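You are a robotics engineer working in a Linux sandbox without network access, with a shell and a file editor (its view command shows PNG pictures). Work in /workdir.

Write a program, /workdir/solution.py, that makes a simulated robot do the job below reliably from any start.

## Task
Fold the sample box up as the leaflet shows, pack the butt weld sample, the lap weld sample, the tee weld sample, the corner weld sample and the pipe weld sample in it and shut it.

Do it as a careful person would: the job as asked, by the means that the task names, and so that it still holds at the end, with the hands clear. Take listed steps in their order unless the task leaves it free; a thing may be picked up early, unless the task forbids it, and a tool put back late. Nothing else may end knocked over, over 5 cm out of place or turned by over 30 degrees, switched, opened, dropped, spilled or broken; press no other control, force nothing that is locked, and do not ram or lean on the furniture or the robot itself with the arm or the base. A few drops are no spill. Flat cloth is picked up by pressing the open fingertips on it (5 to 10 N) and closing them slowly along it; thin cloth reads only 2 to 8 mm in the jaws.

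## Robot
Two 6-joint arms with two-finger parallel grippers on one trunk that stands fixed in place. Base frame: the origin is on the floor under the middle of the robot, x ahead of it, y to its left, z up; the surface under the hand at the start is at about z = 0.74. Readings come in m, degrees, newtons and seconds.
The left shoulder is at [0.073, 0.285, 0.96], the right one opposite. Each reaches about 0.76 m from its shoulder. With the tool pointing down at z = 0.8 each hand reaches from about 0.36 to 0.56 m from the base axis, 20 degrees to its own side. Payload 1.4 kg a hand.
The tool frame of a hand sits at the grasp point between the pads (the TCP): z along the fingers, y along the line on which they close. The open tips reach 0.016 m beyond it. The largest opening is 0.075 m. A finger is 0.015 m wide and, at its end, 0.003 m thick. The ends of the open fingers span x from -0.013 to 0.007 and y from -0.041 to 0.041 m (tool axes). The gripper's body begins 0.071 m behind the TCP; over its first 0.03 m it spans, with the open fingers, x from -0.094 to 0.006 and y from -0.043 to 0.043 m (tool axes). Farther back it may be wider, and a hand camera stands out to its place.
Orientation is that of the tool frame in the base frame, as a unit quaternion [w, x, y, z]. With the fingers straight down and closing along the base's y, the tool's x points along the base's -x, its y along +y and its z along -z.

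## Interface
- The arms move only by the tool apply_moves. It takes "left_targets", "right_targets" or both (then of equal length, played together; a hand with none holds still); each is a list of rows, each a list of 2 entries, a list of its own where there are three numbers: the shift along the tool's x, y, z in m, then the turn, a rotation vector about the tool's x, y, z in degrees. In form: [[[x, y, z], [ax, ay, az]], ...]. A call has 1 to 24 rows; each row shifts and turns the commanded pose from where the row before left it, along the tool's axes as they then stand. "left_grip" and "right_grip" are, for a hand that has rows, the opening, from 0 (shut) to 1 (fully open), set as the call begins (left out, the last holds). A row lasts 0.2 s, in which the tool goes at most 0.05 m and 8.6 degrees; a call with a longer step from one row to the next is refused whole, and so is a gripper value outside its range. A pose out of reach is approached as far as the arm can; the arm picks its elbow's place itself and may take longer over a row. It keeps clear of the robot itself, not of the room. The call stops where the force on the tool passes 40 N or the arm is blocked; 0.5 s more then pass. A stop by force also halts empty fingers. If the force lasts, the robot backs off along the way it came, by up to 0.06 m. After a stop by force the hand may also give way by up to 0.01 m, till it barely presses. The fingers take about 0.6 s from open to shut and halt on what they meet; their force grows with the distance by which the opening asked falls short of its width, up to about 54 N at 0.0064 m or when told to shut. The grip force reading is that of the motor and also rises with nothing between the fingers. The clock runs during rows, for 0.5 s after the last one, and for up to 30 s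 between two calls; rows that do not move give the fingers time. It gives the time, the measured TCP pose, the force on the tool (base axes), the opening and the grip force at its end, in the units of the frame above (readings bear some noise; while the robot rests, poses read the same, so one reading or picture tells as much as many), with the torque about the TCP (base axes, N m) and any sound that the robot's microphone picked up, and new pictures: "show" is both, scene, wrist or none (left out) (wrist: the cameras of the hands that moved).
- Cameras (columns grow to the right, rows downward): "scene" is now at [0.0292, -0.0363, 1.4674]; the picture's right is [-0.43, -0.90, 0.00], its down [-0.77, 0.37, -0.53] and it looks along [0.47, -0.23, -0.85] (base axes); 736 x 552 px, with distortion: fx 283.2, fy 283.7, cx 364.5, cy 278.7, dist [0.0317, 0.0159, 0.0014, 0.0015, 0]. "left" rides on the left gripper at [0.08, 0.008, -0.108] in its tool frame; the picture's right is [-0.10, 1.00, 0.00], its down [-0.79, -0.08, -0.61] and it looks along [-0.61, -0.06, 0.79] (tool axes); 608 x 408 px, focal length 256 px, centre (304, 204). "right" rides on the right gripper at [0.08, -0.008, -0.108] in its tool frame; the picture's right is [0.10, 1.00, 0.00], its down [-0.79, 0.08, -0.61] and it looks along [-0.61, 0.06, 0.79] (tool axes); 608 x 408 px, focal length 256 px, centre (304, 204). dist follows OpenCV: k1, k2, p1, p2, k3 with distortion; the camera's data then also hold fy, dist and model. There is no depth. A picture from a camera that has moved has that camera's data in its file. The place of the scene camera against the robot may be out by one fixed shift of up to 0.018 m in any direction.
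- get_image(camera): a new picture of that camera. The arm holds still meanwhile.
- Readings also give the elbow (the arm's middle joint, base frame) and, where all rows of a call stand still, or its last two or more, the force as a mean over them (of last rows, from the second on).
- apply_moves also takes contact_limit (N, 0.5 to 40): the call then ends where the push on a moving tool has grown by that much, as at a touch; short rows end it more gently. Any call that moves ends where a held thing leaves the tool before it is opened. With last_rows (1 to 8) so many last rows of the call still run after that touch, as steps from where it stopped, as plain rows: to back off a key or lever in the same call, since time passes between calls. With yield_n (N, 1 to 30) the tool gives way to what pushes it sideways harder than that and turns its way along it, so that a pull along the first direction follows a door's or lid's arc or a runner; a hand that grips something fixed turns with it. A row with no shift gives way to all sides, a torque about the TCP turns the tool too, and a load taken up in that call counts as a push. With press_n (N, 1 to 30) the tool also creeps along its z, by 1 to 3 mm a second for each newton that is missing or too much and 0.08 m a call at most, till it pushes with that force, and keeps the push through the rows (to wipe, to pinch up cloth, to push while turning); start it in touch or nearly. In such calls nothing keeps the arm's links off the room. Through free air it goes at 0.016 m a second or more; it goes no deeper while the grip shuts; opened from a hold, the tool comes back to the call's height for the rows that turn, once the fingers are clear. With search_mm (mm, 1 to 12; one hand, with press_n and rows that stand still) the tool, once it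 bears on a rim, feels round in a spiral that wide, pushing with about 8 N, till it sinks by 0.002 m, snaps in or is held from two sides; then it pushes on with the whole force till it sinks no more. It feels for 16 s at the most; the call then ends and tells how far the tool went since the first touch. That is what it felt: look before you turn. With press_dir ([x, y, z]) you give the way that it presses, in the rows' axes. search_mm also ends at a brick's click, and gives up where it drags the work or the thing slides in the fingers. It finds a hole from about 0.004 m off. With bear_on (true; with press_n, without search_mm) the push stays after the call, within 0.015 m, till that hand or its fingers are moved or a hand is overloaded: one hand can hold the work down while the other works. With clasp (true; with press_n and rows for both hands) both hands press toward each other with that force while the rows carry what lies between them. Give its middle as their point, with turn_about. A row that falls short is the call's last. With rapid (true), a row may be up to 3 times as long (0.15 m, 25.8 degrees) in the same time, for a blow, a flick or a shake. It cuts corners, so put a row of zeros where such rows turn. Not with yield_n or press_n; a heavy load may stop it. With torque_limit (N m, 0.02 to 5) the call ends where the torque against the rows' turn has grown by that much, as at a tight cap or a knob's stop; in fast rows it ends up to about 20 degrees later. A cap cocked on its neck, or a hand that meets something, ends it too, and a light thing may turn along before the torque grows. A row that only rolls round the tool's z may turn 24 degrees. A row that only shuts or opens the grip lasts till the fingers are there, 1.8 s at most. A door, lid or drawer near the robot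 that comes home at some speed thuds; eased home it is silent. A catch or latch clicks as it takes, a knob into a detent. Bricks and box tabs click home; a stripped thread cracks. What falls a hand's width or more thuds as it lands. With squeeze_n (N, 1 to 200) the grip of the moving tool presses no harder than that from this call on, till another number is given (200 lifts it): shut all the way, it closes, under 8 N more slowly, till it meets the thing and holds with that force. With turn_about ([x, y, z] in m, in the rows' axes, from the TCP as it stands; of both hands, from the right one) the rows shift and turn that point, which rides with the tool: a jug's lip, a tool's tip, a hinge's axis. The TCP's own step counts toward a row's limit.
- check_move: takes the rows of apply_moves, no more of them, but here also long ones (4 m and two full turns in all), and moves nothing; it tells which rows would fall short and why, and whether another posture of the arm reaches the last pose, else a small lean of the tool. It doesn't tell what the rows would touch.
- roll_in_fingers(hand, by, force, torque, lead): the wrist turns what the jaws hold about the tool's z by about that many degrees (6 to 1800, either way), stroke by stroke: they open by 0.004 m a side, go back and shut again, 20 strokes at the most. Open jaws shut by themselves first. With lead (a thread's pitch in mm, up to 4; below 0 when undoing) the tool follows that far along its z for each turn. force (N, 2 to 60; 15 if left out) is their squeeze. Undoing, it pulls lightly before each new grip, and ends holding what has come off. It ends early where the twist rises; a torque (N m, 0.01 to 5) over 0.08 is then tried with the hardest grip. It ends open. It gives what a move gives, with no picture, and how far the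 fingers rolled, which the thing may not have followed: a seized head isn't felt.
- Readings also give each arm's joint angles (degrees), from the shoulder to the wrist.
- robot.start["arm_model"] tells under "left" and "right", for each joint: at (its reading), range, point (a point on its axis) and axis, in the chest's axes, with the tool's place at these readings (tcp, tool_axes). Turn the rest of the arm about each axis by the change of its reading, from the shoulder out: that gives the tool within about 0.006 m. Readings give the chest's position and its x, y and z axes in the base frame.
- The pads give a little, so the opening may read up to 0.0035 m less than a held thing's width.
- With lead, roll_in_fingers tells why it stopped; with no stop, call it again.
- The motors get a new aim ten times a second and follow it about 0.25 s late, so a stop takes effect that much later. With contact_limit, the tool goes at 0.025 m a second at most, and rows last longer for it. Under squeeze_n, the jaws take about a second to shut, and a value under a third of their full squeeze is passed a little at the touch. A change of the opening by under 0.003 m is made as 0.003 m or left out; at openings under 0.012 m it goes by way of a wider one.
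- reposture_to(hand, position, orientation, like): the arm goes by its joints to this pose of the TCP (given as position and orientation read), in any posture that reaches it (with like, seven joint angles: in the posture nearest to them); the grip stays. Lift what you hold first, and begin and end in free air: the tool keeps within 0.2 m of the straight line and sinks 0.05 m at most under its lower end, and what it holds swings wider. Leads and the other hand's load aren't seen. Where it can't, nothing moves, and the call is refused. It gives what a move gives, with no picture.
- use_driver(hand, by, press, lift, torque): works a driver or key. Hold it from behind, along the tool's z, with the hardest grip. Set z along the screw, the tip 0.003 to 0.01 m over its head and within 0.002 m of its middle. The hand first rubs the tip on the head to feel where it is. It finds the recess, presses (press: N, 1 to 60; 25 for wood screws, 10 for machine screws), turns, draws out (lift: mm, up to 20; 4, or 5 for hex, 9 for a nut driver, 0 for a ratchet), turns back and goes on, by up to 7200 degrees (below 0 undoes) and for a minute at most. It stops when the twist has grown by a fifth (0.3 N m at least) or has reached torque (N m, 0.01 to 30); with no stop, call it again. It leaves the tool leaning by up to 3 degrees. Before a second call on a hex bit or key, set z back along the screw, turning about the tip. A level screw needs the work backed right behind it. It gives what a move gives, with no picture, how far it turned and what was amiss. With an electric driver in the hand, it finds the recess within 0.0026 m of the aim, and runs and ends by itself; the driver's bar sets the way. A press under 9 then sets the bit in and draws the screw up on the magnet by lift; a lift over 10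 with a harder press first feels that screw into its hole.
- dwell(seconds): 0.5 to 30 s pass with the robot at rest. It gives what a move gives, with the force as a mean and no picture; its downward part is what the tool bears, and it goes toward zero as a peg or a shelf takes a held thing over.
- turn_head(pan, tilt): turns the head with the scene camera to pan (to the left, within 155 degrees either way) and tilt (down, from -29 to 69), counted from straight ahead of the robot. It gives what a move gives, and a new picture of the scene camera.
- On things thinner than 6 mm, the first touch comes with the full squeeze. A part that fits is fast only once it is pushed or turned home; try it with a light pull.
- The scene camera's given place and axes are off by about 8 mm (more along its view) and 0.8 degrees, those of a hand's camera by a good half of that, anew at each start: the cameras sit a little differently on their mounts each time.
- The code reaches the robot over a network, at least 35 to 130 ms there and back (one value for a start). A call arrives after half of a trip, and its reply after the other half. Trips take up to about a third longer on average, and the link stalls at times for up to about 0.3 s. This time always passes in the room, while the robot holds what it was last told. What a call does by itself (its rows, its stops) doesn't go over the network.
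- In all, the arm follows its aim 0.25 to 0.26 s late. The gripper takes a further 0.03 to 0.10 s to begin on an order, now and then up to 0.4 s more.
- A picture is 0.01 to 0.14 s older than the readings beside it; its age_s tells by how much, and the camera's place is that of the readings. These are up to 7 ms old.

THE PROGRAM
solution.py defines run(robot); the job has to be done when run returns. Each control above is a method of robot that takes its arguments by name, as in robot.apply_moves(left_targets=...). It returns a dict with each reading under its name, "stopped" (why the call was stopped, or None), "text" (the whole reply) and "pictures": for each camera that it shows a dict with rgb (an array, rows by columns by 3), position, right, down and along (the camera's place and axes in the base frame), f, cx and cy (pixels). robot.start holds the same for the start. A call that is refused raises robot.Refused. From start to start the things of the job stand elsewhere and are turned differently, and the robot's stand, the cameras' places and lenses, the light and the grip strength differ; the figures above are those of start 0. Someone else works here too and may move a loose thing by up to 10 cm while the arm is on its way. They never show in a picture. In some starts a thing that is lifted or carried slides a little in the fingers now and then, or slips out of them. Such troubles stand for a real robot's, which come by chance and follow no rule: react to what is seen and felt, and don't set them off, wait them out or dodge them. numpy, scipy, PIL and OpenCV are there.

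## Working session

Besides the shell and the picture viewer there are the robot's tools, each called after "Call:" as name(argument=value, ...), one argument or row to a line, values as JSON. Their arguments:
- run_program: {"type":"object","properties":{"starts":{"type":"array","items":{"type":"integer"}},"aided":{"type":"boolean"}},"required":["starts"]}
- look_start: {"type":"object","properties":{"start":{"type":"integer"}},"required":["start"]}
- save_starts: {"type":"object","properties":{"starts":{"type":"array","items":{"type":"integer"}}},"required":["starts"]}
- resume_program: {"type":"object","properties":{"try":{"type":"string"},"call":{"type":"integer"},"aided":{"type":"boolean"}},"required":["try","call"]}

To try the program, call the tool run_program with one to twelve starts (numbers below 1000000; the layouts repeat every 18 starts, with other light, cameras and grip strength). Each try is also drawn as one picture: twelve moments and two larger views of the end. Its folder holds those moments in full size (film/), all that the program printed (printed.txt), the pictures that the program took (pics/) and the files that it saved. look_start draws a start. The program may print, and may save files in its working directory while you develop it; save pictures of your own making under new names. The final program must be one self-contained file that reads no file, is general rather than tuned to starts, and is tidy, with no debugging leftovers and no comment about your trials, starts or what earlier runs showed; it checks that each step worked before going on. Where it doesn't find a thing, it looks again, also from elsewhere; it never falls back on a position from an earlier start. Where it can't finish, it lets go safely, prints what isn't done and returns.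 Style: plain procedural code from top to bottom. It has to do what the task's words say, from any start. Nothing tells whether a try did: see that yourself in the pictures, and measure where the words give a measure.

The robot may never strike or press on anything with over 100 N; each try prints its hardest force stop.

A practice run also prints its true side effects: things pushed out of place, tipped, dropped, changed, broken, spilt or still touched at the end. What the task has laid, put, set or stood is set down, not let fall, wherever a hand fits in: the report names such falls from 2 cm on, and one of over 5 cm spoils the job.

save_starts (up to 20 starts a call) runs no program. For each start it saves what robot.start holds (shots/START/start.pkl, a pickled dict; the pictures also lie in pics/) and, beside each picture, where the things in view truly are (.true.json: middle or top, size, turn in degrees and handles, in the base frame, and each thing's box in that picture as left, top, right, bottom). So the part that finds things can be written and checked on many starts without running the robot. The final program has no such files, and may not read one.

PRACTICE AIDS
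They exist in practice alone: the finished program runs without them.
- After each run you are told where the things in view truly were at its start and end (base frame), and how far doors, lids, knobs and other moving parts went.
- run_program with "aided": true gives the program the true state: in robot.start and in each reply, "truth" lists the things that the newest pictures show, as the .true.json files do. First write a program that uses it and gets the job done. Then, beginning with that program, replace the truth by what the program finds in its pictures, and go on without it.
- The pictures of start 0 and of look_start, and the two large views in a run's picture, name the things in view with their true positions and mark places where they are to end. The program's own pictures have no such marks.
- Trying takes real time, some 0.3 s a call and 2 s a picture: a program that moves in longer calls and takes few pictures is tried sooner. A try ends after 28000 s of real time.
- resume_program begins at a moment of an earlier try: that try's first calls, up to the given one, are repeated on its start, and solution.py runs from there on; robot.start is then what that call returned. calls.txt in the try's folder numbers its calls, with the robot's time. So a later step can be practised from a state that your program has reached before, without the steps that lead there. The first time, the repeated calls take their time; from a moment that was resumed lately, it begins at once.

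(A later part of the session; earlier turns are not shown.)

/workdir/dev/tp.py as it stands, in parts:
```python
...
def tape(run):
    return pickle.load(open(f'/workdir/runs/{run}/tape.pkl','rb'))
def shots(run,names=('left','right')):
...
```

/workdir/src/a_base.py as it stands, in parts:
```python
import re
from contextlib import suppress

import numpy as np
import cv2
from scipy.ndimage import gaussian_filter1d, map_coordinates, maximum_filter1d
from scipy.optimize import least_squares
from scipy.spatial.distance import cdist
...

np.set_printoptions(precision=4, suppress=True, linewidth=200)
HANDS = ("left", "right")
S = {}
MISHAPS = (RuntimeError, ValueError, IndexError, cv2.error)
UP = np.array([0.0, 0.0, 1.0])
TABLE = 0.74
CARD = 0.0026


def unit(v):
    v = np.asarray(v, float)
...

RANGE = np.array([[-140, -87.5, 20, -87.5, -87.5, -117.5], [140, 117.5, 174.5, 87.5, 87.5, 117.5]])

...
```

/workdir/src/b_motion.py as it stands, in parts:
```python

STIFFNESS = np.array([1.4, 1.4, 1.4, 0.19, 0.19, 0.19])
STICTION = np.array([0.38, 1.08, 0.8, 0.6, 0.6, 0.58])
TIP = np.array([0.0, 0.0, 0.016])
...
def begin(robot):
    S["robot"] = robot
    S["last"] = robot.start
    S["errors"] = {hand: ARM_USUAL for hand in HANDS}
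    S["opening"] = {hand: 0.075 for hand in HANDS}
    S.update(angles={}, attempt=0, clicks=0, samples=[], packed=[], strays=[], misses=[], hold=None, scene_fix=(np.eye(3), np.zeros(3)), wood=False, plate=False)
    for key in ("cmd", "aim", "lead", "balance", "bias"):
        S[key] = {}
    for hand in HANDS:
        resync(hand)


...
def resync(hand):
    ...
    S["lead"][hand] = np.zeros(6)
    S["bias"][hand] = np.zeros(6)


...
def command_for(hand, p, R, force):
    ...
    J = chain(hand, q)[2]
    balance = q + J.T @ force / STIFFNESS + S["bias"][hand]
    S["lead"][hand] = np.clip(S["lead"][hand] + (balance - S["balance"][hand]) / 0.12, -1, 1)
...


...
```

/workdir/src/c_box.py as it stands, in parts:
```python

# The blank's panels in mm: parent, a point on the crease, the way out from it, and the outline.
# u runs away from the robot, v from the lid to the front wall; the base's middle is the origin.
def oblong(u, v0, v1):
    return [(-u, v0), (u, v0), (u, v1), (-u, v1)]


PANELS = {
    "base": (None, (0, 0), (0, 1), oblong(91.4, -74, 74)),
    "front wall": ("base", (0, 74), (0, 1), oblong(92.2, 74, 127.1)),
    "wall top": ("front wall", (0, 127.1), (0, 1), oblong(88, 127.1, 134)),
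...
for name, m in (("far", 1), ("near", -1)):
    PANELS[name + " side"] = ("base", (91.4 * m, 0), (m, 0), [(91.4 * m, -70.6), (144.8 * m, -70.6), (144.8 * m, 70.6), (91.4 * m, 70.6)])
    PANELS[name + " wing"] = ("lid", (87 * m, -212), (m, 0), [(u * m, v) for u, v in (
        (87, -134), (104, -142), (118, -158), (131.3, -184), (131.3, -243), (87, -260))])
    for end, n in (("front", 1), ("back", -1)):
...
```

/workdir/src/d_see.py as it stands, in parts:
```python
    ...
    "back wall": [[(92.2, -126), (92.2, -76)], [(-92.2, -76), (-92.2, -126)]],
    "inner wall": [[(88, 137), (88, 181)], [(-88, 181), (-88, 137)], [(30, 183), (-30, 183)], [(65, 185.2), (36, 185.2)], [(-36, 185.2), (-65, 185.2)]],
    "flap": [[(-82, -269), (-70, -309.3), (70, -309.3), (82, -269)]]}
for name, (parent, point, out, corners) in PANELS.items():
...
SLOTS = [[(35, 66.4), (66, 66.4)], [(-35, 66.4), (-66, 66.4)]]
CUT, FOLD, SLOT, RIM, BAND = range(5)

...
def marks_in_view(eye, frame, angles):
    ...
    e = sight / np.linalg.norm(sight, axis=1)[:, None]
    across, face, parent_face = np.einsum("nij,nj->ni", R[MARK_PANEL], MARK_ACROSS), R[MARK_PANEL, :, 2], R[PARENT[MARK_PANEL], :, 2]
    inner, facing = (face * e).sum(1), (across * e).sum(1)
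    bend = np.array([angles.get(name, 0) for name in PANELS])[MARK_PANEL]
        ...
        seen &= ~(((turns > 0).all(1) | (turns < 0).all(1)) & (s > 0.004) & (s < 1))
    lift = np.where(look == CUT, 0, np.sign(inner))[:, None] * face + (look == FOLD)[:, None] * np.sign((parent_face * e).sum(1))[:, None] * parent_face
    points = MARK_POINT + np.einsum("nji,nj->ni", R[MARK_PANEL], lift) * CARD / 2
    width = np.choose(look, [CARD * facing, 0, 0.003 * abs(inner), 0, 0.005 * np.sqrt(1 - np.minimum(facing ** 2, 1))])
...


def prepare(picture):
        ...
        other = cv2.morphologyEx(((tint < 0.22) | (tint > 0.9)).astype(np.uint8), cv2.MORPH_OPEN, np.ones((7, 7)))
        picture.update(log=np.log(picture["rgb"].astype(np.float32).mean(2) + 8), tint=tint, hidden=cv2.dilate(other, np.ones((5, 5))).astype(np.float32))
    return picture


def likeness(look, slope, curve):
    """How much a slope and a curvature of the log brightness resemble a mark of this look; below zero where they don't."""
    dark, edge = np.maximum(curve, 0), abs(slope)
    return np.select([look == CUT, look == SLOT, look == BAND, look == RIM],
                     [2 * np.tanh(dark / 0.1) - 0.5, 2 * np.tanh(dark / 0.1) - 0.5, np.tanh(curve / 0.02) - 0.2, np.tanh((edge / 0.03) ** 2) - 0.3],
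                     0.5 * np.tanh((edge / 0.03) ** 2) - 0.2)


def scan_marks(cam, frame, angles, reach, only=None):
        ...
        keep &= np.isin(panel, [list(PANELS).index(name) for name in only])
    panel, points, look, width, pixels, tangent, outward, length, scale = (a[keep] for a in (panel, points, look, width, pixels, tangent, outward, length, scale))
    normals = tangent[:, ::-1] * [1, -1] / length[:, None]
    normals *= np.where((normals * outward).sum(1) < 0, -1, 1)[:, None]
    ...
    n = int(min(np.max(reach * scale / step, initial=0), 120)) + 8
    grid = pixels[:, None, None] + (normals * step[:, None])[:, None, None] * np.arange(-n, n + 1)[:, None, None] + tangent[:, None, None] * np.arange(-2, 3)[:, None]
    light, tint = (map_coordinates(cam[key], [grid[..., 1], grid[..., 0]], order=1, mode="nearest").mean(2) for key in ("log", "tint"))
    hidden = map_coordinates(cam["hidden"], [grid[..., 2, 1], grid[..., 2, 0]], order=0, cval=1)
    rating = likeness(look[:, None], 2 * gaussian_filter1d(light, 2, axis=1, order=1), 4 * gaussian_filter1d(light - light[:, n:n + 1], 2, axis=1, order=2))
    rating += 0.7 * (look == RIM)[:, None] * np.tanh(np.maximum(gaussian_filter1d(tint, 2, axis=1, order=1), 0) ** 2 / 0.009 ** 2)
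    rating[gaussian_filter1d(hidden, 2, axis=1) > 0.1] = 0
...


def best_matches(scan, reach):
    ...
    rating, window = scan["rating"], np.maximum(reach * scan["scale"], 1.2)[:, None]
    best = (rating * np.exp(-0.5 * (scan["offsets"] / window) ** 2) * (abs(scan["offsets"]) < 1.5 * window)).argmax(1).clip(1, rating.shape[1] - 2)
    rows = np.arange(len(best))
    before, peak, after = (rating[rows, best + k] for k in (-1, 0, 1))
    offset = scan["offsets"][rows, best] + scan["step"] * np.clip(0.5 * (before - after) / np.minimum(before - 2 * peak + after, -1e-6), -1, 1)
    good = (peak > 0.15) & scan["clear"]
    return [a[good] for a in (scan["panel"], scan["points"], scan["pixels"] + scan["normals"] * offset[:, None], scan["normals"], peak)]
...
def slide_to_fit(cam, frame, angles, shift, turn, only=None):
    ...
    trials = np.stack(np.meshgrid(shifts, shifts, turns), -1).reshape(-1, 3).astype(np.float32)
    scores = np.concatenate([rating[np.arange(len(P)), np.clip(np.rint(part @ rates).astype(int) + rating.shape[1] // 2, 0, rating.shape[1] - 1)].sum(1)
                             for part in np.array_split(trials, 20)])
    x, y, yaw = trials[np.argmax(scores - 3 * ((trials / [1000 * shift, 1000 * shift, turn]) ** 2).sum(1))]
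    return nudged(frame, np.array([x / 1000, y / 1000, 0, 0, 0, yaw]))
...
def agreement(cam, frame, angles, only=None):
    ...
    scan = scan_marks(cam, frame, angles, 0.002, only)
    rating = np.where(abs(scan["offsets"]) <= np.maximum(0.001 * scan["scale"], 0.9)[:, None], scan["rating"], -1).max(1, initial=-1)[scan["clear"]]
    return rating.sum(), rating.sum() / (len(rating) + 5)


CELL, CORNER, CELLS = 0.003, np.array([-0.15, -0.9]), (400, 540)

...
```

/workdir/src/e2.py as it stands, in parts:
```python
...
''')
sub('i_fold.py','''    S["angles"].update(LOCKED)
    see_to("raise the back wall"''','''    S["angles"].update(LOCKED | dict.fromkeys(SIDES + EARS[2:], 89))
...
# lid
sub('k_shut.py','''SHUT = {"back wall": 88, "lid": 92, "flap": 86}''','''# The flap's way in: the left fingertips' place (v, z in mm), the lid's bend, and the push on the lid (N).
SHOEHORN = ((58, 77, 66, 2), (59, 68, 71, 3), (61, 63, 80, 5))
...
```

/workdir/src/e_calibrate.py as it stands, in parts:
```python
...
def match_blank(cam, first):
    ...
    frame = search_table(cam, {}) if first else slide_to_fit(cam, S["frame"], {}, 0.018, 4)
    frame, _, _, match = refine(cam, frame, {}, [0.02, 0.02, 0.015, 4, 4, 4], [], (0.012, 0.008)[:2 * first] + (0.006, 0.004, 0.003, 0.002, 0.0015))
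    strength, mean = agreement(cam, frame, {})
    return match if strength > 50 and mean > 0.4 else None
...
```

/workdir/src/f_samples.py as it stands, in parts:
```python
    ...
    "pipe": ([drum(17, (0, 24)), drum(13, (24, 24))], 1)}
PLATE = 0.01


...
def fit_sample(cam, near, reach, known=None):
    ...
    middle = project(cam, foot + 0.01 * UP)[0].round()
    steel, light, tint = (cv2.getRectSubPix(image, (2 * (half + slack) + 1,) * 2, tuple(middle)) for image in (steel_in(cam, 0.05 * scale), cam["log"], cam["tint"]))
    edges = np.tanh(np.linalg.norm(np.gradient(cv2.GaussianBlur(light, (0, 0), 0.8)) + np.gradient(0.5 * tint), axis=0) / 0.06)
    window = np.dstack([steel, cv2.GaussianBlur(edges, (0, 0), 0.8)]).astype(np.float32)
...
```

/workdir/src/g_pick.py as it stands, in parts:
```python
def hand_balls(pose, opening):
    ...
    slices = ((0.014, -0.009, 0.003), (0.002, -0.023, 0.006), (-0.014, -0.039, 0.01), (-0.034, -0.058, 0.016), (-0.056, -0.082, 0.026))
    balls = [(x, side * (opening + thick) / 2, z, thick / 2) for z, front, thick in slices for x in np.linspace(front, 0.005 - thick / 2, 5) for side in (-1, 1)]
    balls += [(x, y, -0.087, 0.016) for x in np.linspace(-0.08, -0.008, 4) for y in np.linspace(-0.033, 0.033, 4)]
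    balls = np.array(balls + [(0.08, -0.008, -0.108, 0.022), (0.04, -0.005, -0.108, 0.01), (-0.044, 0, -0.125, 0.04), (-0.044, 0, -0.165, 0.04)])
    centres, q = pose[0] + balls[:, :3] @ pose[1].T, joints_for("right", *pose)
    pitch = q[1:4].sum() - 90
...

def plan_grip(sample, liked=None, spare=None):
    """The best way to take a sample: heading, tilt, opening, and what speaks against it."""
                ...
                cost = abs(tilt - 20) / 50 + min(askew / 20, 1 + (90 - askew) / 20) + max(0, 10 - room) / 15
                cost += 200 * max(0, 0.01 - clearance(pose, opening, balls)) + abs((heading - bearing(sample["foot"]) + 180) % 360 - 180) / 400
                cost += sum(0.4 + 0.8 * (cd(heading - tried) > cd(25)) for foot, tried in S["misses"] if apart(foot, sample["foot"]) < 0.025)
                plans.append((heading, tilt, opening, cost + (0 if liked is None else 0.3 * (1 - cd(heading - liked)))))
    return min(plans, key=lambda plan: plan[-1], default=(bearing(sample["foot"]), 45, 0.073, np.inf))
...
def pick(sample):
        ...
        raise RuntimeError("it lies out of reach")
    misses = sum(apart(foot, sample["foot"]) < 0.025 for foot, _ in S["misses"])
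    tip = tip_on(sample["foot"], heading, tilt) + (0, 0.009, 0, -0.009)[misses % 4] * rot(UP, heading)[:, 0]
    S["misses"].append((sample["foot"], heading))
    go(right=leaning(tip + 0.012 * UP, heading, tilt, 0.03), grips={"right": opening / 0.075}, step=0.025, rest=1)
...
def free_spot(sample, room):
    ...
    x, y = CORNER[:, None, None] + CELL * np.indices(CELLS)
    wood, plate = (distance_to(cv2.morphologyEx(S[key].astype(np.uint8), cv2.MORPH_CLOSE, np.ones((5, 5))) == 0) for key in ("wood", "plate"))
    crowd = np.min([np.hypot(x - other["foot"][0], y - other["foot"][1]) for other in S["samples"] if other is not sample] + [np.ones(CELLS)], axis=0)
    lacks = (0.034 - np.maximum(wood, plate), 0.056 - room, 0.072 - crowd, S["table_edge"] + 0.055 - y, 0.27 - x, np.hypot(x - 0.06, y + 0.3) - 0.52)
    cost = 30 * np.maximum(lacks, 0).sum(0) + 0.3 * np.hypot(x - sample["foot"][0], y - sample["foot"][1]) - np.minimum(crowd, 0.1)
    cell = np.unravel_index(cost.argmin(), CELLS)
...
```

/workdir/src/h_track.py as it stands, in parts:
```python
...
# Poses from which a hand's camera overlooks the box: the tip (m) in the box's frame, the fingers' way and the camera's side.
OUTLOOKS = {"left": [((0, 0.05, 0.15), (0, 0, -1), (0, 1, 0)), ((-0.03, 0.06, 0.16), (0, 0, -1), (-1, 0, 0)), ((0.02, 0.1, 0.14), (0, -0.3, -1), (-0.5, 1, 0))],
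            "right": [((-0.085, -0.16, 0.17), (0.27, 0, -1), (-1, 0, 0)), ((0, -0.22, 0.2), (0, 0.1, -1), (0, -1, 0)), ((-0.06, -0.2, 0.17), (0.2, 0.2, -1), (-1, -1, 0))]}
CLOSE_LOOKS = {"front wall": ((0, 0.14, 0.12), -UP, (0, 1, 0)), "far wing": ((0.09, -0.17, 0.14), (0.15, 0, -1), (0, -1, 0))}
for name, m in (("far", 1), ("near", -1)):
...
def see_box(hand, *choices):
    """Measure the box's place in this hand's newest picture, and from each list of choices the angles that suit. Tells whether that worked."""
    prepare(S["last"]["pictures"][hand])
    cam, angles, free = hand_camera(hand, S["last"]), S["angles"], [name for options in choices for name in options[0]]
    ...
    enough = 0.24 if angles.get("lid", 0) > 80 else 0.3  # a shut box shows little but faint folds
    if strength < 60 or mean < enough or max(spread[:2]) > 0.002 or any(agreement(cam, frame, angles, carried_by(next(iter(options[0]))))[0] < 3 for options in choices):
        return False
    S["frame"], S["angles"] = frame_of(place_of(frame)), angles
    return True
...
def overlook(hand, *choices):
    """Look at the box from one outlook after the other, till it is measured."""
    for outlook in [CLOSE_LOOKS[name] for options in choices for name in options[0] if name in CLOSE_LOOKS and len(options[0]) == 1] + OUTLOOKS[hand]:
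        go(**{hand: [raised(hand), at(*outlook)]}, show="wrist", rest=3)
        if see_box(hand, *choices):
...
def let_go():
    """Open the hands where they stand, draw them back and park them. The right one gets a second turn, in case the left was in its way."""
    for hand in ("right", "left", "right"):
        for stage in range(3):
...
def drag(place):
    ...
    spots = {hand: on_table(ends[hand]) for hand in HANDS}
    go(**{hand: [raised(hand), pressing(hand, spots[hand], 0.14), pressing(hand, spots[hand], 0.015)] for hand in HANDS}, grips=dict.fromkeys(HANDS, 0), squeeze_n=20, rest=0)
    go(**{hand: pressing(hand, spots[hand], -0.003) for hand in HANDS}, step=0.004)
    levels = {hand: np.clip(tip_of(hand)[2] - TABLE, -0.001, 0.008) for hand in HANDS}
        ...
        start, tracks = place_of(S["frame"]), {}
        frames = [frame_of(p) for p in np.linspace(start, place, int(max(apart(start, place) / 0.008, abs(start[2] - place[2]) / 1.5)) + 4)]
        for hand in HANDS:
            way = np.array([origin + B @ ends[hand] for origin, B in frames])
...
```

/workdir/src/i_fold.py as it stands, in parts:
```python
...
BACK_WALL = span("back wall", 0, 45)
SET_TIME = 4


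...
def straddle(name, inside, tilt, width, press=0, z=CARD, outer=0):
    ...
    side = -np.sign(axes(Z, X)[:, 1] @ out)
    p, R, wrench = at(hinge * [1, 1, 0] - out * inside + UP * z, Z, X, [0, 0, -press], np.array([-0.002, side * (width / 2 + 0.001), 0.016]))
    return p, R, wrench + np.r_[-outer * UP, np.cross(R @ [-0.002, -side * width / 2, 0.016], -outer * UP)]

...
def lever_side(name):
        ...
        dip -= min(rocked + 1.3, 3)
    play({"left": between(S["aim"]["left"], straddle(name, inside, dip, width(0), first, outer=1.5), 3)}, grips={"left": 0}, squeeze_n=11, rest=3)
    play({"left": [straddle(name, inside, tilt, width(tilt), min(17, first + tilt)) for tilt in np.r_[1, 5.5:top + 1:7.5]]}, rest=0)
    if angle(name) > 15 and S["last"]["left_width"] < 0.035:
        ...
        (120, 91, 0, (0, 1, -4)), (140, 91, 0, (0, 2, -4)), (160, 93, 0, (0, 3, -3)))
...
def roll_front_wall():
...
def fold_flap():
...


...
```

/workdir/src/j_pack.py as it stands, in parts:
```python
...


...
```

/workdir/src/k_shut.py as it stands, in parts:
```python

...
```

View /workdir/v/a.png

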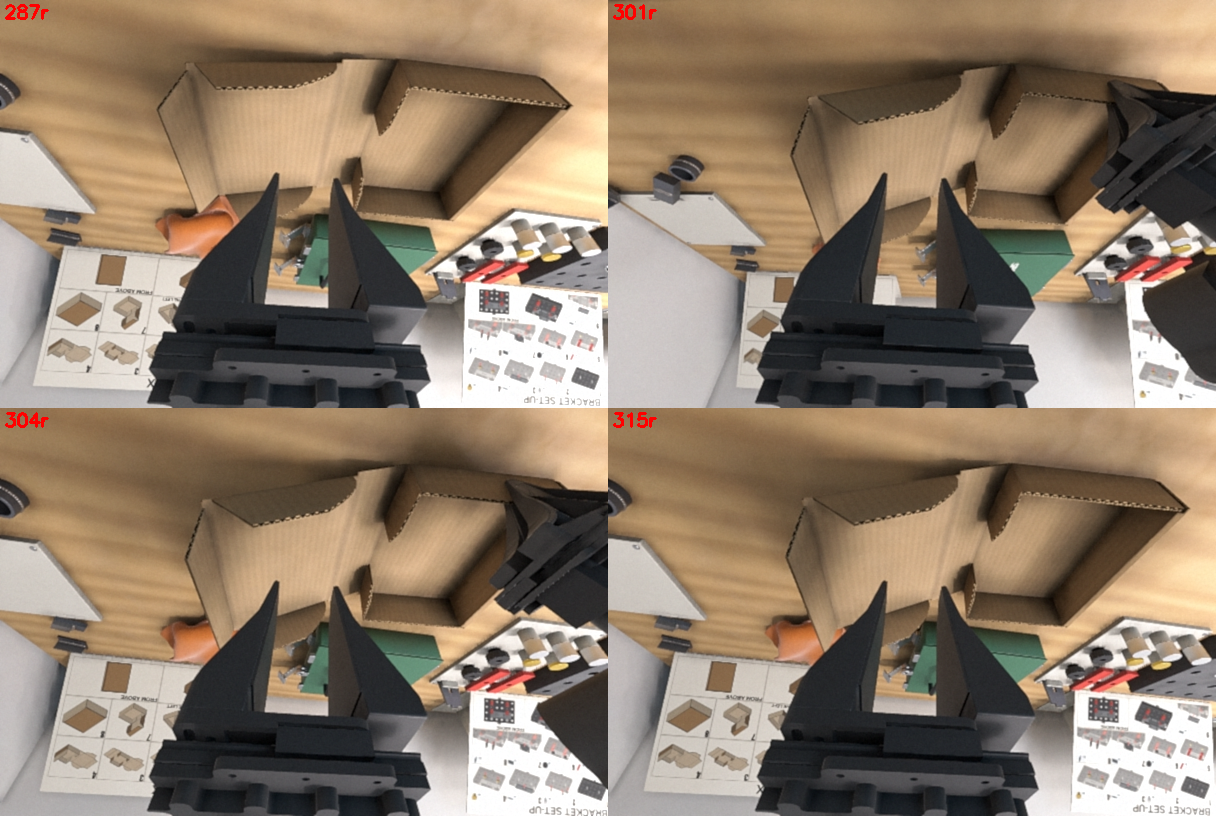

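```bash
cd /workdir/src; python3 - <<'E'
import sys
sys.path.insert(0,'/workdir/src'); from ed import sub
sub('i_fold.py','''    go(right=flap_grip(0.6 * top), grips={"right": 0.4}, rest=2)
''','''    least = 30 if has_card("right") else -10
    go(right=flap_grip(0.6 * top), grips={"right": 0.4}, rest=2)
''')
sub('i_fold.py','''    look_at_lid(span("flap", -10, 90))
''','''    look_at_lid(span("flap", least, 90))
''')
E
for r in ../runs/06[0-8]_start*; do s=$(grep -h "^  contents" $r/log.txt 2>/dev/null | awk '{printf "%s%s", $2, ($3=="[]"?"":"s")}'); [ -n "$s" ] && [ "$s" != "12345" ] && echo "$(basename $r) $s"; done; ls -d ../runs/06[0-8]_start* | wc -l
cat [a-n]_*.py z_run.py > /tmp/all.py; python3 - <<'E'
import ast,re
src=open('/tmp/all.py').read(); t=ast.parse(src)
names=[n.name for n in t.body if isinstance(n,ast.FunctionDef)]+[x.id for n in t.body if isinstance(n,ast.Assign) for tt in n.targets for x in ast.walk(tt) if isinstance(x,ast.Name)]
for n in names:
    c=len(re.findall(r'\b'+n+r'\b',src))
    if c<2: print('unused',n)
for k in set(re.findall(r'S\["(\w+)"\]',src)): print(k,len(re.findall(r'S\["'+k+r'"\]',src)),end='; ')
print()
print([n.name for n in t.body if isinstance(n,ast.FunctionDef) and not ast.get_docstring(n)])
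import collections
print(collections.Counter(min(len(l)//10*10,200) for l in src.split('\n') if len(l)>=120))
E
```

```text
061_start11 1s2s3s4s5s
061_start14 1s2s3s4s5s
061_start3 1s2s3s4s5s
061_start4 1s2s3s4s4s4s4s4s4s4s4s
061_start5 1s2s3s4s5s
061_start7 1s2s3s4s5s
062_start0 1s2s3s4s4s4s4s4s4s4s4s4s4s4s5s
062_start1 1s2s3s4s5s
062_start10 1s2s3s4s5s
062_start13 0s1s2s3s4s5s
062_start14 1s2s3s4s5s
062_start15 1s2s3s
062_start2 1s2s3s4s4s4s4s4s4s4s4s4s4s4s4s4s4s4s4s
062_start27 1s2s3s4s5s
062_start35 1s2s3s4s4s4s4s4s4s4s4s4s4s4s4s4s4s4s4s
062_start4 1s2s3s4s5s
062_start6 1s2s3s3s4s5s
062_start8 1s1s2s3s4s5s
063_start0 1s2s3s4s5s
063_start13 1s2s3s4s5s
063_start15 1s2s3s4s5s
063_start19 1s2s3s4s5s
063_start2 1s2s3s4s4s5s
063_start21 1s2s3s4s5s
063_start23 1s2s3s4s5s
063_start25 1s2s3s4s5s
063_start29 1s2s2s3s4s5s
063_start35 1s2s3s4s4s5s
063_start8 1s2s3s4s5s
066_start36 1123445
066_start38 1234445
068_start54 123445
068_start56 123445
068_start58 123445
068_start68 123345
068_start71 123445
66
unused run
plate 1; hold 9; cmd 7; balance 3; table_edge 7; bare 2; wood 3; last 18; packed 11; misses 5; lead 4; aim 13; angles 20; sample_side 2; samples 12; scene_fix 2; clicks 7; robot 3; opening 3; bias 2; attempt 2; strays 4; errors 8; frame 37; 
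['unit', 'rot', 'sd', 'cd', 'axes', 'read_pose', 'ray', 'on_plane', 'project', 'joint_errors', 'true_pose', 'camera_on', 'hand_camera', 'begin', 'resync', 'tip_of', 'full', 'between', 'rows_needed', 'go', 'oblong', 'outline', 'place_of', 'placed', 'misses', 'softened', 'span', 'drum', 'apart', 'bearing', 'holding', 'check_hold', 'distance_to', 'cell_of', 'raised', 'park', 'off_place', 'angle', 'has_card', 'pinch', 'side_lean', 'side_grip', 'pinch_side', 'fold_far_side', 'fold_near_side', 'ear_grip', 'on_blank', 'raise_front_wall', 'near_grip', 'look_at_front', 'seat_tabs', 'inner_bend', 'lock_front_wall', 'holder', 'carry', 'look_at_lid', 'raise_back_wall', 'wing_grip', 'fold_wing', 'flap_grip', 'fold_flap', 'release_box', 'set_box_ready', 'fold_box', 'over_box', 'lid_bend', 'is_shut', 'check_front_hold', 'shut_box', 'measure_arms', 'run']
Counter({120: 53, 130: 34, 140: 18, 160: 8, 150: 8, 170: 2})
```

```bash
cd /workdir/src; cp -r /workdir/src /workdir/src_bak4; cp /tmp/all.py /tmp/before.py; awk 'length>=136 {print FILENAME":"FNR": "length}' [a-n]_*.py z_run.py | tr '\n' ' '; cat dry.py | head -30; cat ed.py
```

```text
b_motion.py:14: 161 c_box.py:18: 138 d_see.py:7: 152 d_see.py:66: 152 d_see.py:79: 154 d_see.py:87: 148 d_see.py:104: 162 d_see.py:109: 166 d_see.py:112: 156 d_see.py:122: 147 d_see.py:125: 143 d_see.py:127: 136 d_see.py:149: 137 d_see.py:154: 152 d_see.py:195: 148 e_calibrate.py:18: 148 f_samples.py:47: 165 g_pick.py:6: 161 g_pick.py:8: 145 g_pick.py:20: 138 g_pick.py:68: 143 g_pick.py:69: 141 g_pick.py:104: 137 g_pick.py:188: 142 g_pick.py:189: 150 g_pick.py:190: 149 h_track.py:5: 160 h_track.py:6: 171 h_track.py:15: 143 h_track.py:26: 169 h_track.py:39: 150 h_track.py:57: 139 h_track.py:120: 174 h_track.py:125: 140 h_track.py:130: 136 i_fold.py:47: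 141 i_fold.py:78: 146 i_fold.py:86: 136 i_fold.py:233: 149 i_fold.py:266: 154 j_pack.py:6: 165 j_pack.py:56: 140 j_pack.py:62: 144 j_pack.py:65: 146 j_pack.py:99: 136 exec(open('/workdir/src/w.py').read())
import model
class Fake:
    Refused=ValueError
    def __init__(self,run='054_start16'):
        self.start=dict(start(9)); self.log=[]; self.w={h:0.075 for h in HANDS}
    def apply_moves(self,**k):
        r=dict(self.start,stopped=None,text='',pictures={})
        tr={}
        for h in HANDS:
            if h+'_grip' in k: self.w[h]=max(0.075*k[h+'_grip'],0.0025)
            p,R=S['cmd'][h]; tr[h]=[]
            for d,a in k.get(h+'_targets',[]):
                p,R=p+R@d,R@Rot.from_rotvec(np.radians(a)).as_matrix(); tr[h].append((p,R))
            tr[h]=tr[h] or [(p,R)]
            r[h+'_position']=list(p); r[h+'_orientation']=list(np.roll(Rot.from_matrix(R).as_quat(),1)); r[h+'_width']=self.w[h]; r[h+'_finger_force']=50
        for i in range(0,max(map(len,tr.values())),1):
            P={h:tr[h][min(i,len(tr[h])-1)] for h in HANDS}
            c={h:model.hand_cloud(h,*P[h],self.w[h]) for h in HANDS}
            self.log.append([model.gap(c['left'],c['right'])[0] if i%2==0 else 1]+[model.body_gap(c[h]) for h in HANDS]+[margin(h,*P[h]) for h in HANDS]+[self.shift]); self.shift=0
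        self.start=r
        return r
    def dwell(self,**k): return self.start
    shift=0
bo=body_overlap
def body_overlap(*a):
    v=bo(*a); S['robot'].shift=max(S['robot'].shift,v); return v
def see_box(hand,*a): return True
def bring_to(*a): pass
def fresh(place,angles,errors=None):
def sub(f,a,b,n=1):
    s=open(f).read(); assert s.count(a)>=1,(f,a); open(f,'w').write(s.replace(a,b) if n==0 else s.replace(a,b,n))
```

```bash
cd /workdir/src; cat > tidy1.py <<'E'
import sys, re
sys.path.insert(0,'/workdir/src'); from ed import sub

def head(f, title):
    s = open(f).read().lstrip('\n')
    open(f, 'w').write(f'\n\n# ---- {title} ----\n\n' + s)

def doc(f, name, text):
    s = open(f).read()
    m = re.search(r'^def ' + name + r'\(.*\):\n', s, re.M); assert m, name
    open(f, 'w').write(s[:m.end()] + f'    """{text}"""\n' + s[m.end():])

# a_base
sub('a_base.py', 'import re\n', '''"""Fold the sample box, pack the five weld samples in it and shut it.

The flat blank first serves as a gauge for the arms and the cameras. From then on a model of the box is fitted to
the hand cameras' pictures after each step, and a step that has not worked is done again.
"""
import re
''')
sub('a_base.py', 'import numpy as np\nimport cv2\n', 'import cv2\nimport numpy as np\n')
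sub('a_base.py', 'np.set_printoptions(precision=4, suppress=True, linewidth=200)\n', '')
sub('a_base.py', 'S = {}\n', 'S = {}  # all that is known so far; see begin()\n')
sub('a_base.py', 'TABLE = 0.74\nCARD = 0.0026\n\n\n', "TABLE = 0.74  # height of the top (m)\nCARD = 0.0026  # thickness of the card (m)\n\n\n# ---- Geometry, cameras and the arms' model ----\n\n")
sub('a_base.py', 'RANGE = np.array([[-140', '# The joints\' lower and upper ends (deg).\nRANGE = np.array([[-140')
doc('a_base.py', 'axes', 'A rotation with this z axis, and its x axis as near to x as can be.')
doc('a_base.py', 'project', 'The pixels at which these points show.')
doc('a_base.py', 'joint_errors', 'How far each joint truly stands from its reading.')
doc('a_base.py', 'true_pose', "The tool's pose with the arm's errors allowed for.")
doc('a_base.py', 'camera_on', "The picture with its camera's place and axes, for the tool at p, R.")
open('dev.py','a').write('\n\nnp.set_printoptions(precision=4, suppress=True, linewidth=200)\n')

# b_motion
head('b_motion.py', 'Moving the soft arms. An aim is a place, a rotation and, where it pushes, a force and torque')
sub('b_motion.py', 'STIFFNESS = np.array([1.4, 1.4, 1.4, 0.19, 0.19, 0.19])', 'STIFFNESS = np.array([1.4, 1.4, 1.4, 0.19, 0.19, 0.19])  # N m per degree')
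sub('b_motion.py', 'STICTION = np.array([0.38, 1.08, 0.8, 0.6, 0.6, 0.58])', 'STICTION = np.array([0.38, 1.08, 0.8, 0.6, 0.6, 0.58])  # degrees by which a joint trails its command')
sub('b_motion.py', '''    S["robot"] = robot
    S["last"] = robot.start
    S["errors"] = {hand: ARM_USUAL for hand in HANDS}
    S["opening"] = {hand: 0.075 for hand in HANDS}
    S.update(angles={}, attempt=0, clicks=0, samples=[], packed=[], strays=[], misses=[], hold=None, scene_fix=(np.eye(3), np.zeros(3)), wood=False, plate=False)
    for key in ("cmd", "aim", "lead", "balance", "bias"):
        S[key] = {}
''', '''    S.update(robot=robot, last=robot.start, attempt=0)
    S.update(errors=dict.fromkeys(HANDS, ARM_USUAL), scene_fix=(np.eye(3), np.zeros(3)))  # the calibration
    S.update(cmd={}, aim={}, lead={}, balance={}, opening=dict.fromkeys(HANDS, 0.075))  # each hand's command
    S.update(angles={}, clicks=0, wood=False, plate=False)  # the box's creases and tabs, and maps of the table
    S.update(samples=[], packed=[], strays=[], misses=[], hold=None)  # the samples
''')
sub('b_motion.py', '    S["bias"][hand] = np.zeros(6)\n', '')
sub('b_motion.py', ' + S["bias"][hand]', '')
doc('b_motion.py', 'resync', "Take the hand's measured pose as its command.")
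doc('b_motion.py', 'between', 'n aims that lead evenly from a to b.')
doc('b_motion.py', 'go', 'Move one or both hands through an aim or a list of aims, by at most step (m) and turn (deg) a row.')

head('c_box.py', 'The model of the box')
sub('c_box.py', '''# The blank's panels in mm: parent, a point on the crease, the way out from it, and the outline.
# u runs away from the robot, v from the lid to the front wall; the base's middle is the origin.
def oblong(u, v0, v1):
    return [(-u, v0), (u, v0), (u, v1), (-u, v1)]


PANELS''', '''def oblong(u, v0, v1):
    return [(-u, v0), (u, v0), (u, v1), (-u, v1)]


# The blank's panels in mm: parent, a point on the crease, the way out from it, and the outline.
# u runs away from the robot, v from the lid to the front wall; the base's middle is the origin.
PANELS''')
sub('c_box.py', '''(m, 0), [(91.4 * m, -70.6), (144.8 * m, -70.6), (144.8 * m, 70.6), (91.4 * m, 70.6)])''', '''(m, 0), [(u * m, v) for u, v in (
        (91.4, -70.6), (144.8, -70.6), (144.8, 70.6), (91.4, 70.6))])''')

head('d_see.py', 'Fitting the model to a picture')
sub('d_see.py', '''[(30, 183), (-30, 183)], [(65''', '''[(30, 183), (-30, 183)],
                   [(65''')
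sub('d_see.py', '''    across, face, parent_face = np.einsum("nij,nj->ni", R[MARK_PANEL], MARK_ACROSS), R[MARK_PANEL, :, 2], R[PARENT[MARK_PANEL], :, 2]
''', '''    across = np.einsum("nij,nj->ni", R[MARK_PANEL], MARK_ACROSS)
    face, parent_face = R[MARK_PANEL, :, 2], R[PARENT[MARK_PANEL], :, 2]
''')
sub('d_see.py', '''[:, None] * face + (look == FOLD)[:, None]''', '''[:, None] * face
    lift += (look == FOLD)[:, None]''')
sub('d_see.py', '''        picture.update(log=np.log(picture["rgb"].astype(np.float32).mean(2) + 8), tint=tint, hidden=cv2.dilate(other, np.ones((5, 5))).astype(np.float32))
''', '''        hidden = cv2.dilate(other, np.ones((5, 5))).astype(np.float32)
        picture.update(log=np.log(picture["rgb"].astype(np.float32).mean(2) + 8), tint=tint, hidden=hidden)
''')
sub('d_see.py', '''    dark, edge = np.maximum(curve, 0), abs(slope)
    return np.select([look == CUT, look == SLOT, look == BAND, look == RIM],
                     [2 * np.tanh(dark / 0.1) - 0.5, 2 * np.tanh(dark / 0.1) - 0.5, np.tanh(curve / 0.02) - 0.2, np.tanh((edge / 0.03) ** 2) - 0.3],
                     0.5 * np.tanh((edge / 0.03) ** 2) - 0.2)
''', '''    dark, edge = 2 * np.tanh(np.maximum(curve, 0) / 0.1) - 0.5, np.tanh((slope / 0.03) ** 2)
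    return np.select([look == CUT, look == SLOT, look == BAND, look == RIM],
                     [dark, dark, np.tanh(curve / 0.02) - 0.2, edge - 0.3], 0.5 * edge - 0.2)
''')
sub('d_see.py', '''length, scale = (a[keep] for a in (panel,''', '''length, scale = (
        a[keep] for a in (panel,''')
sub('d_see.py', '''np.arange(-n, n + 1)[:, None, None] + tangent[:, None, None] * np.arange(-2, 3)[:, None]
''', '''np.arange(-n, n + 1)[:, None, None]
    grid = grid + tangent[:, None, None] * np.arange(-2, 3)[:, None]
''')
sub('d_see.py', '''    rating = likeness(look[:, None], 2 * gaussian_filter1d(light, 2, axis=1, order=1), 4 * gaussian_filter1d(light - light[:, n:n + 1], 2, axis=1, order=2))
''', '''    slope, curve = 2 * gaussian_filter1d(light, 2, axis=1, order=1), 4 * gaussian_filter1d(light - light[:, n:n + 1], 2, axis=1, order=2)
    rating = likeness(look[:, None], slope, curve)
''')
sub('d_see.py', '''    best = (rating * np.exp(-0.5 * (scan["offsets"] / window) ** 2) * (abs(scan["offsets"]) < 1.5 * window)).argmax(1).clip(1, rating.shape[1] - 2)
''', '''    weighted = rating * np.exp(-0.5 * (scan["offsets"] / window) ** 2) * (abs(scan["offsets"]) < 1.5 * window)
    best = weighted.argmax(1).clip(1, rating.shape[1] - 2)
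''')
sub('d_see.py', '''    offset = scan["offsets"][rows, best] + scan["step"] * np.clip(0.5 * (before - after) / np.minimum(before - 2 * peak + after, -1e-6), -1, 1)
''', '''    fraction = np.clip(0.5 * (before - after) / np.minimum(before - 2 * peak + after, -1e-6), -1, 1)
    offset = scan["offsets"][rows, best] + scan["step"] * fraction
''')
sub('d_see.py', '''    scores = np.concatenate([rating[np.arange(len(P)), np.clip(np.rint(part @ rates).astype(int) + rating.shape[1] // 2, 0, rating.shape[1] - 1)].sum(1)
                             for part in np.array_split(trials, 20)])
''', '''    rows, columns = np.arange(len(P)), rating.shape[1]
    scores = np.concatenate([rating[rows, np.clip(np.rint(part @ rates).astype(int) + columns // 2, 0, columns - 1)].sum(1)
                             for part in np.array_split(trials, 20)])
''')
sub('d_see.py', '''    rating = np.where(abs(scan["offsets"]) <= np.maximum(0.001 * scan["scale"], 0.9)[:, None], scan["rating"], -1).max(1, initial=-1)[scan["clear"]]
''', '''    on_mark = abs(scan["offsets"]) <= np.maximum(0.001 * scan["scale"], 0.9)[:, None]
    rating = np.where(on_mark, scan["rating"], -1).max(1, initial=-1)[scan["clear"]]
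''')
sub('d_see.py', 'CUT, FOLD, SLOT, RIM, BAND = range(5)', '# How a mark looks: an open cut edge, a sharp fold, a slot, a cut edge seen from behind, a flat crease.\nCUT, FOLD, SLOT, RIM, BAND = range(5)')
sub('d_see.py', 'CELL, CORNER, CELLS = 0.003', "# A grid on the table: a cell's size, the first cell's place and the number of cells.\nCELL, CORNER, CELLS = 0.003")
doc('d_see.py', 'misses', 'By how many pixels each matched mark is missed.')
doc('d_see.py', 'softened', 'The misses, weighted so that false matches count for little.')
doc('d_see.py', 'span', "Options for one crease's angle.")

head('e_calibrate.py', 'Measuring the arms and cameras against the flat blank')
sub('e_calibrate.py', '''    frame, _, _, match = refine(cam, frame, {}, [0.02, 0.02, 0.015, 4, 4, 4], [], (0.012, 0.008)[:2 * first] + (0.006, 0.004, 0.003, 0.002, 0.0015))
''', '''    reaches = ((0.012, 0.008) if first else ()) + (0.006, 0.004, 0.003, 0.002, 0.0015)
    frame, _, _, match = refine(cam, frame, {}, [0.02, 0.02, 0.015, 4, 4, 4], [], reaches)
''')

head('f_samples.py', 'Finding the samples')
sub('f_samples.py', 'PLATE = 0.01\n', 'PLATE = 0.01  # thickness of the light plate on which a sample may lie (m)\n')
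sub('f_samples.py', '''tuple(middle)) for image in (steel_in''', '''tuple(middle))
                          for image in (steel_in''')

head('g_pick.py', 'Picking a sample up and setting it down')
sub('g_pick.py', '''thick / 2) for z, front, thick in slices''', '''thick / 2)
             for z, front, thick in slices''')
sub('g_pick.py', '''    balls = np.array(balls + [(0.08, -0.008, -0.108, 0.022), (0.04, -0.005, -0.108, 0.01), (-0.044, 0, -0.125, 0.04), (-0.044, 0, -0.165, 0.04)])
''', '''    balls += [(0.08, -0.008, -0.108, 0.022), (0.04, -0.005, -0.108, 0.01), (-0.044, 0, -0.125, 0.04), (-0.044, 0, -0.165, 0.04)]
    balls = np.array(balls)
''')
sub('g_pick.py', '''clearance(pose, opening, balls)) + abs((heading''', '''clearance(pose, opening, balls))
                cost += abs((heading''')
sub('g_pick.py', '''                cost += sum(0.4 + 0.8 * (cd(heading - tried) > cd(25)) for foot, tried in S["misses"] if apart(foot, sample["foot"]) < 0.025)
''', '''                cost += sum(0.4 + 0.8 * (cd(heading - tried) > cd(25)) for tried in missed_headings(sample))
''')
sub('g_pick.py', '''def plan_grip(''', '''def missed_headings(sample):
    """The headings from which grips at this place have failed."""
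    return [heading for foot, heading in S["misses"] if apart(foot, sample["foot"]) < 0.025]


def plan_grip(''')
sub('g_pick.py', '''    misses = sum(apart(foot, sample["foot"]) < 0.025 for foot, _ in S["misses"])
    tip = tip_on(sample["foot"], heading, tilt) + (0, 0.009, 0, -0.009)[misses % 4] * rot(UP, heading)[:, 0]
''', '''    deeper = (0, 0.009, 0, -0.009)[len(missed_headings(sample)) % 4]
    tip = tip_on(sample["foot"], heading, tilt) + deeper * rot(UP, heading)[:, 0]
''')
sub('g_pick.py', '''np.ones((5, 5))) == 0) for key in''', '''np.ones((5, 5))) == 0)
                   for key in''')
sub('g_pick.py', '''    crowd = np.min([np.hypot(x - other["foot"][0], y - other["foot"][1]) for other in S["samples"] if other is not sample] + [np.ones(CELLS)], axis=0)
''', '''    crowd = np.min([apart((x, y), other["foot"]) for other in S["samples"] if other is not sample] + [np.ones(CELLS)], axis=0)
''')
sub('g_pick.py', '''0.27 - x, np.hypot(x - 0.06, y + 0.3) - 0.52)''', '''0.27 - x,
             apart((x, y), (0.06, -0.3)) - 0.52)''')
sub('g_pick.py', '''0.3 * np.hypot(x - sample["foot"][0], y - sample["foot"][1])''', '''0.3 * apart((x, y), sample["foot"])''')
doc('g_pick.py', 'bearing', "The direction of a point from the right arm's foot.")

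head('h_track.py', 'Keeping track of the box, sliding it, and getting over mishaps')
sub('h_track.py', '''(0, 0, -1), (-1, 0, 0)), ((0.02, 0.1''', '''(0, 0, -1), (-1, 0, 0)),
                     ((0.02, 0.1''')
sub('h_track.py', '''(0, -1, 0)), ((-0.06, -0.2''', '''(0, -1, 0)),
                      ((-0.06, -0.2''')
sub('h_track.py', '''"""Measure the box's place in this hand's newest picture, and from each list of choices the angles that suit. Tells whether that worked."""''',
 '''"""Measure the box's place in this hand's newest picture, and from each list of choices the angles that suit.
    Tells whether that worked."""''')
sub('h_track.py', '''    if strength < 60 or mean < enough or max(spread[:2]) > 0.002 or any(agreement(cam, frame, angles, carried_by(next(iter(options[0]))))[0] < 3 for options in choices):
        return False
''', '''    if strength < 60 or mean < enough or max(spread[:2]) > 0.002:
        return False
    if any(agreement(cam, frame, angles, carried_by(next(iter(options[0]))))[0] < 3 for options in choices):
        return False
''')
sub('h_track.py', '''    for outlook in [CLOSE_LOOKS[name] for options in choices for name in options[0] if name in CLOSE_LOOKS and len(options[0]) == 1] + OUTLOOKS[hand]:
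''', '''    close = [CLOSE_LOOKS[name] for options in choices for name in options[0] if name in CLOSE_LOOKS and len(options[0]) == 1]
    for outlook in close + OUTLOOKS[hand]:
''')
sub('h_track.py', '''"""Open the hands where they stand, draw them back and park them. The right one gets a second turn, in case the left was in its way."""''',
 '''"""Open the hands where they stand, draw them back and park them.
    The right one gets a second turn, in case the left was in its way."""''')
sub('h_track.py', '''for hand in HANDS}, grips=dict.fromkeys(HANDS, 0), squeeze_n=20''', '''for hand in HANDS},
       grips=dict.fromkeys(HANDS, 0), squeeze_n=20''')
sub('h_track.py', '''        frames = [frame_of(p) for p in np.linspace(start, place, int(max(apart(start, place) / 0.008, abs(start[2] - place[2]) / 1.5)) + 4)]
''', '''        rows = int(max(apart(start, place) / 0.008, abs(start[2] - place[2]) / 1.5)) + 4
        frames = [frame_of(p) for p in np.linspace(start, place, rows)]
''')
doc('h_track.py', 'raised', "The hand's present aim, lifted to this height.")
doc('h_track.py', 'off_place', 'Whether the box stands farther than shift (m) or turn (deg) from this place.')

head('i_fold.py', 'Folding the box in the order of the leaflet')
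sub('i_fold.py', '''    p, R, wrench = at(hinge * [1, 1, 0] - out * inside + UP * z, Z, X, [0, 0, -press], np.array([-0.002, side * (width / 2 + 0.001), 0.016]))
''', '''    inner_tip = np.array([-0.002, side * (width / 2 + 0.001), 0.016])
    p, R, wrench = at(hinge * [1, 1, 0] - out * inside + UP * z, Z, X, [0, 0, -press], inner_tip)
''')
sub('i_fold.py', '''    play({"left": between(S["aim"]["left"], straddle(name, inside, dip, width(0), first, outer=1.5), 3)}, grips={"left": 0}, squeeze_n=11, rest=3)
''', '''    clamp = straddle(name, inside, dip, width(0), first, outer=1.5)
    play({"left": between(S["aim"]["left"], clamp, 3)}, grips={"left": 0}, squeeze_n=11, rest=3)
''')
sub('i_fold.py', '''0.45 * fold} for front in range''', '''0.45 * fold}
                for front in range''')
sub('i_fold.py', '''astride((190, 120), 45, 0.05)], grips=''', '''astride((190, 120), 45, 0.05)],
       grips=''')
sub('i_fold.py', 'SET_TIME = 4\n', 'SET_TIME = 4  # seconds for which a crease is held\n')
for n, t in (('pinch', 'Shut the fingers on the card.'),
             ('side_lean', "How far the hand leans along the crease, so that it keeps clear of the robot's platform."),
             ('pinch_side', 'Take a side that already stands up by its faces.'),
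             ('fold_far_side', 'Take the far side a stage further: lever it up, or bend it past upright.'),
             ('fold_near_side', 'Take the near side a stage further: the left hand levers it up, the right one bends it past upright.'),
             ('on_blank', "The right fingertips over the flat lid."),
             ('raise_front_wall', 'Tip the box onto its front wall, so that a finger fits under that wall afterwards.'),
             ('seat_tabs', 'Press home an inner wall that already hangs inside the box.'),
             ('lock_front_wall', 'Go on with the front wall from the stage at which it is.'),
             ('holder', "The left hand's grip on the near side."),
             ('carry', 'Slide the box to this place by its near side and hold it down there.'),
             ('raise_back_wall', 'Tip the box onto its back wall, so that the lid stays off the table afterwards.'),
             ('fold_wing', "Bend one of the lid's wings past upright, while the left hand holds the box."),
             ('fold_flap', "Bend the lid's flap past upright, while the left hand holds the box."),
             ('set_box_ready', 'Leave the open box where the right hand can fill it.')):
    doc('i_fold.py', n, t)

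head('j_pack.py', 'Clearing the table around the blank, and packing')
sub('j_pack.py', '''    return room_from_blank([start + share * (FLAT_PLACE - start) for share in np.linspace(0, 1, 7)] + [NEAR_PLACE, WORK_PLACE, (0.335, 0.125, 0), (0.362, 0.135, 0)])
''', '''    way = [start + share * (FLAT_PLACE - start) for share in np.linspace(0, 1, 7)]
    return room_from_blank(way + [NEAR_PLACE, WORK_PLACE, (0.335, 0.125, 0), (0.362, 0.135, 0)])
''')
sub('j_pack.py', '''"""Where the cloth's corner lies on or under the blank, hold the blank down and draw the corner off it, or it would be dragged along."""''',
 '''"""Where the cloth's corner lies on or under the blank, hold the blank down and draw the corner off it,
    or it would be dragged along."""''')
sub('j_pack.py', '''        spot = np.r_[cells[(np.hypot(*(cells - corner).T) + 5 * np.maximum(0.024 - gap, 0) + 3 * np.maximum(0.012 - depth, 0)).argmin()], TABLE]
''', '''        cost = apart(cells.T, corner) + 5 * np.maximum(0.024 - gap, 0) + 3 * np.maximum(0.012 - depth, 0)
        spot = np.r_[cells[cost.argmin()], TABLE]
''')
sub('j_pack.py', '''pressing("left", hold, 0.015)], grips={"left": 0, "right": 0.45}, squeeze_n=30,
               right=travel(leaning(spot + 0.04 * UP, heading, 28)), rest=0)''', '''pressing("left", hold, 0.015)],
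               right=travel(leaning(spot + 0.04 * UP, heading, 28)), grips={"left": 0, "right": 0.45}, squeeze_n=30, rest=0)''')
sub('j_pack.py', '''            S["samples"] = []
    park("right")
''', '''            S["samples"] = []
    if len(S["packed"]) < len(SAMPLES):
        raise RuntimeError("could not pack all samples")
    park("right")
''')

head('k_shut.py', 'Shutting the lid')
sub('k_shut.py', '''TUCK = [0.2, -sd(38), -cd(38)], [-1, 0, 0]
SPAN = 0.072
''', '''TUCK = [0.2, -sd(38), -cd(38)], [-1, 0, 0]  # the left hand's z and x axes at the front wall
SPAN = 0.072  # the right hand's opening over the lid's corner (m)
''')

open('z_run.py', 'w').write('''

# ---- The job ----

def measure_arms():
    """Calibrate on the flat blank, turning the head where it is not found."""
    for pan in (0, -15, 15):
        try:
            park(*HANDS)
            ask("turn_head", pan=pan, tilt=65)
            return calibrate()
        except MISHAPS as mishap:
            print(f"measure the arms: {mishap}")
            S["errors"] = dict.fromkeys(HANDS, ARM_USUAL)
            let_go()
    raise RuntimeError("could not measure the arms against the blank")


def run(robot):
    begin(robot)
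    undone = ["folding the box", "packing the samples", "shutting the box"]
    try:
        measure_arms()
        clear_the_way()
        free_from_cloth()
        fold_box()
        undone.remove("folding the box")
        pack_samples()
        undone.remove("packing the samples")
        shut_box()
        print("The box is folded, packed and shut.")
    except MISHAPS as mishap:
        put_back()
        print(f"Stopped: {mishap}. Not done: {', '.join(undone)} ({len(S['packed'])} of {len(SAMPLES)} samples are in).")
''')
E
python3 tidy1.py && cat [a-n]_*.py z_run.py > /tmp/after.py && python3 -m py_compile /tmp/after.py && wc /tmp/after.py; awk 'length>=140 {print FILENAME":"FNR": "length}' [a-n]_*.py z_run.py
cat > same.py <<'E'
import sys, pickle, numpy as np, io, contextlib
def replay(path, run):
    start, calls = pickle.load(open(f'/workdir/runs/{run}/tape.pkl', 'rb'))
    G = {}; exec(open(path).read(), G); log = []
    class R:
        class Refused(Exception): pass
        def __init__(s): s.start = start
        def __getattr__(s, name):
            def call(**k):
                if len(log) >= len(calls): raise SystemExit
                was, r = calls[len(log)]; log.append((name, k))
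                if was != name: print('diverged', len(log), was, name); raise SystemExit
                if isinstance(r, str): raise R.Refused(r)
                r = dict(r)
                if r.get('pictures'): r['pictures'] = {k: dict(c) for k, c in r['pictures'].items()}
                return r
            return call
    try: G['run'](R())
    except SystemExit: pass
    return log
pickle.dump(replay(sys.argv[1], sys.argv[2]), open(sys.argv[3], 'wb'))
E
(OMP_NUM_THREADS=1 python3 same.py /tmp/before.py 068_start70 /tmp/A.pkl & OMP_NUM_THREADS=1 python3 same.py /tmp/after.py 068_start70 /tmp/B.pkl; wait)
cat > cmp.py <<'E'
import pickle, numpy as np
A,B=(pickle.load(open(f'/tmp/{n}.pkl','rb')) for n in 'AB'); print(len(A),len(B)); worst=0
for i,((n,a),(m,b)) in enumerate(zip(A,B),1):
    assert n==m and a.keys()==b.keys(),(i,n,m)
    for k in a:
        if isinstance(a[k],str): assert a[k]==b[k]
        else:
            assert np.shape(a[k])==np.shape(b[k]),(i,k); worst=max(worst,np.abs(np.subtract(a[k],b[k])).max())
print('worst',worst)
E
python3 cmp.py
```

```text
  2084  13708 101214 /tmp/after.py
The box is folded, packed and shut.
The box is folded, packed and shut.
399 399
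worst 0
```

```bash
cd /workdir/src; cat > final.sh <<'E'
#!/bin/bash
cd /workdir/src; cat [a-n]_*.py z_run.py > ../solution.py; python3 -m py_compile ../solution.py; md5sum ../solution.py
E
chmod +x final.sh; ./final.sh; head -30 ../solution.py; grep -n -i "truth\|pickle\|open(\|trial\|start [0-9]\|debug" ../solution.py | cut -c1-120 | head -20
```

```text
b9de67c4fffe82015d9b8f9358a7e789  ../solution.py
"""Fold the sample box, pack the five weld samples in it and shut it.

The flat blank first serves as a gauge for the arms and the cameras. From then on a model of the box is fitted to
the hand cameras' pictures after each step, and a step that has not worked is done again.
"""
import re
from contextlib import suppress

import cv2
import numpy as np
from scipy.ndimage import gaussian_filter1d, map_coordinates, maximum_filter1d
from scipy.optimize import least_squares
from scipy.spatial.distance import cdist
from scipy.spatial.transform import Rotation as Rot

HANDS = ("left", "right")
S = {}  # all that is known so far; see begin()
MISHAPS = (RuntimeError, ValueError, IndexError, cv2.error)
UP = np.array([0.0, 0.0, 1.0])
TABLE = 0.74  # height of the top (m)
CARD = 0.0026  # thickness of the card (m)


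# ---- Geometry, cameras and the arms' model ----

def unit(v):
    v = np.asarray(v, float)
    return v / np.linalg.norm(v)


574:    trials = np.stack(np.meshgrid(shifts, shifts, turns), -1).reshape(-1, 3).astype(np.float32)
577:                             for part in np.array_split(trials, 20)])
578:    x, y, yaw = trials[np.argmax(scores - 3 * ((trials / [1000 * shift, 1000 * shift, turn]) ** 2).sum(1))]
589:    def score(trial):
590:        scan = scan_marks(cam, frame, trial, 0.003)
815:    def trial(kind, yaw):
833:    quality, kind, yaw, corner = max((trial(kind, yaw) for kind in SAMPLES for yaw in range(0, SAMPLES[kind][1], 6))
```

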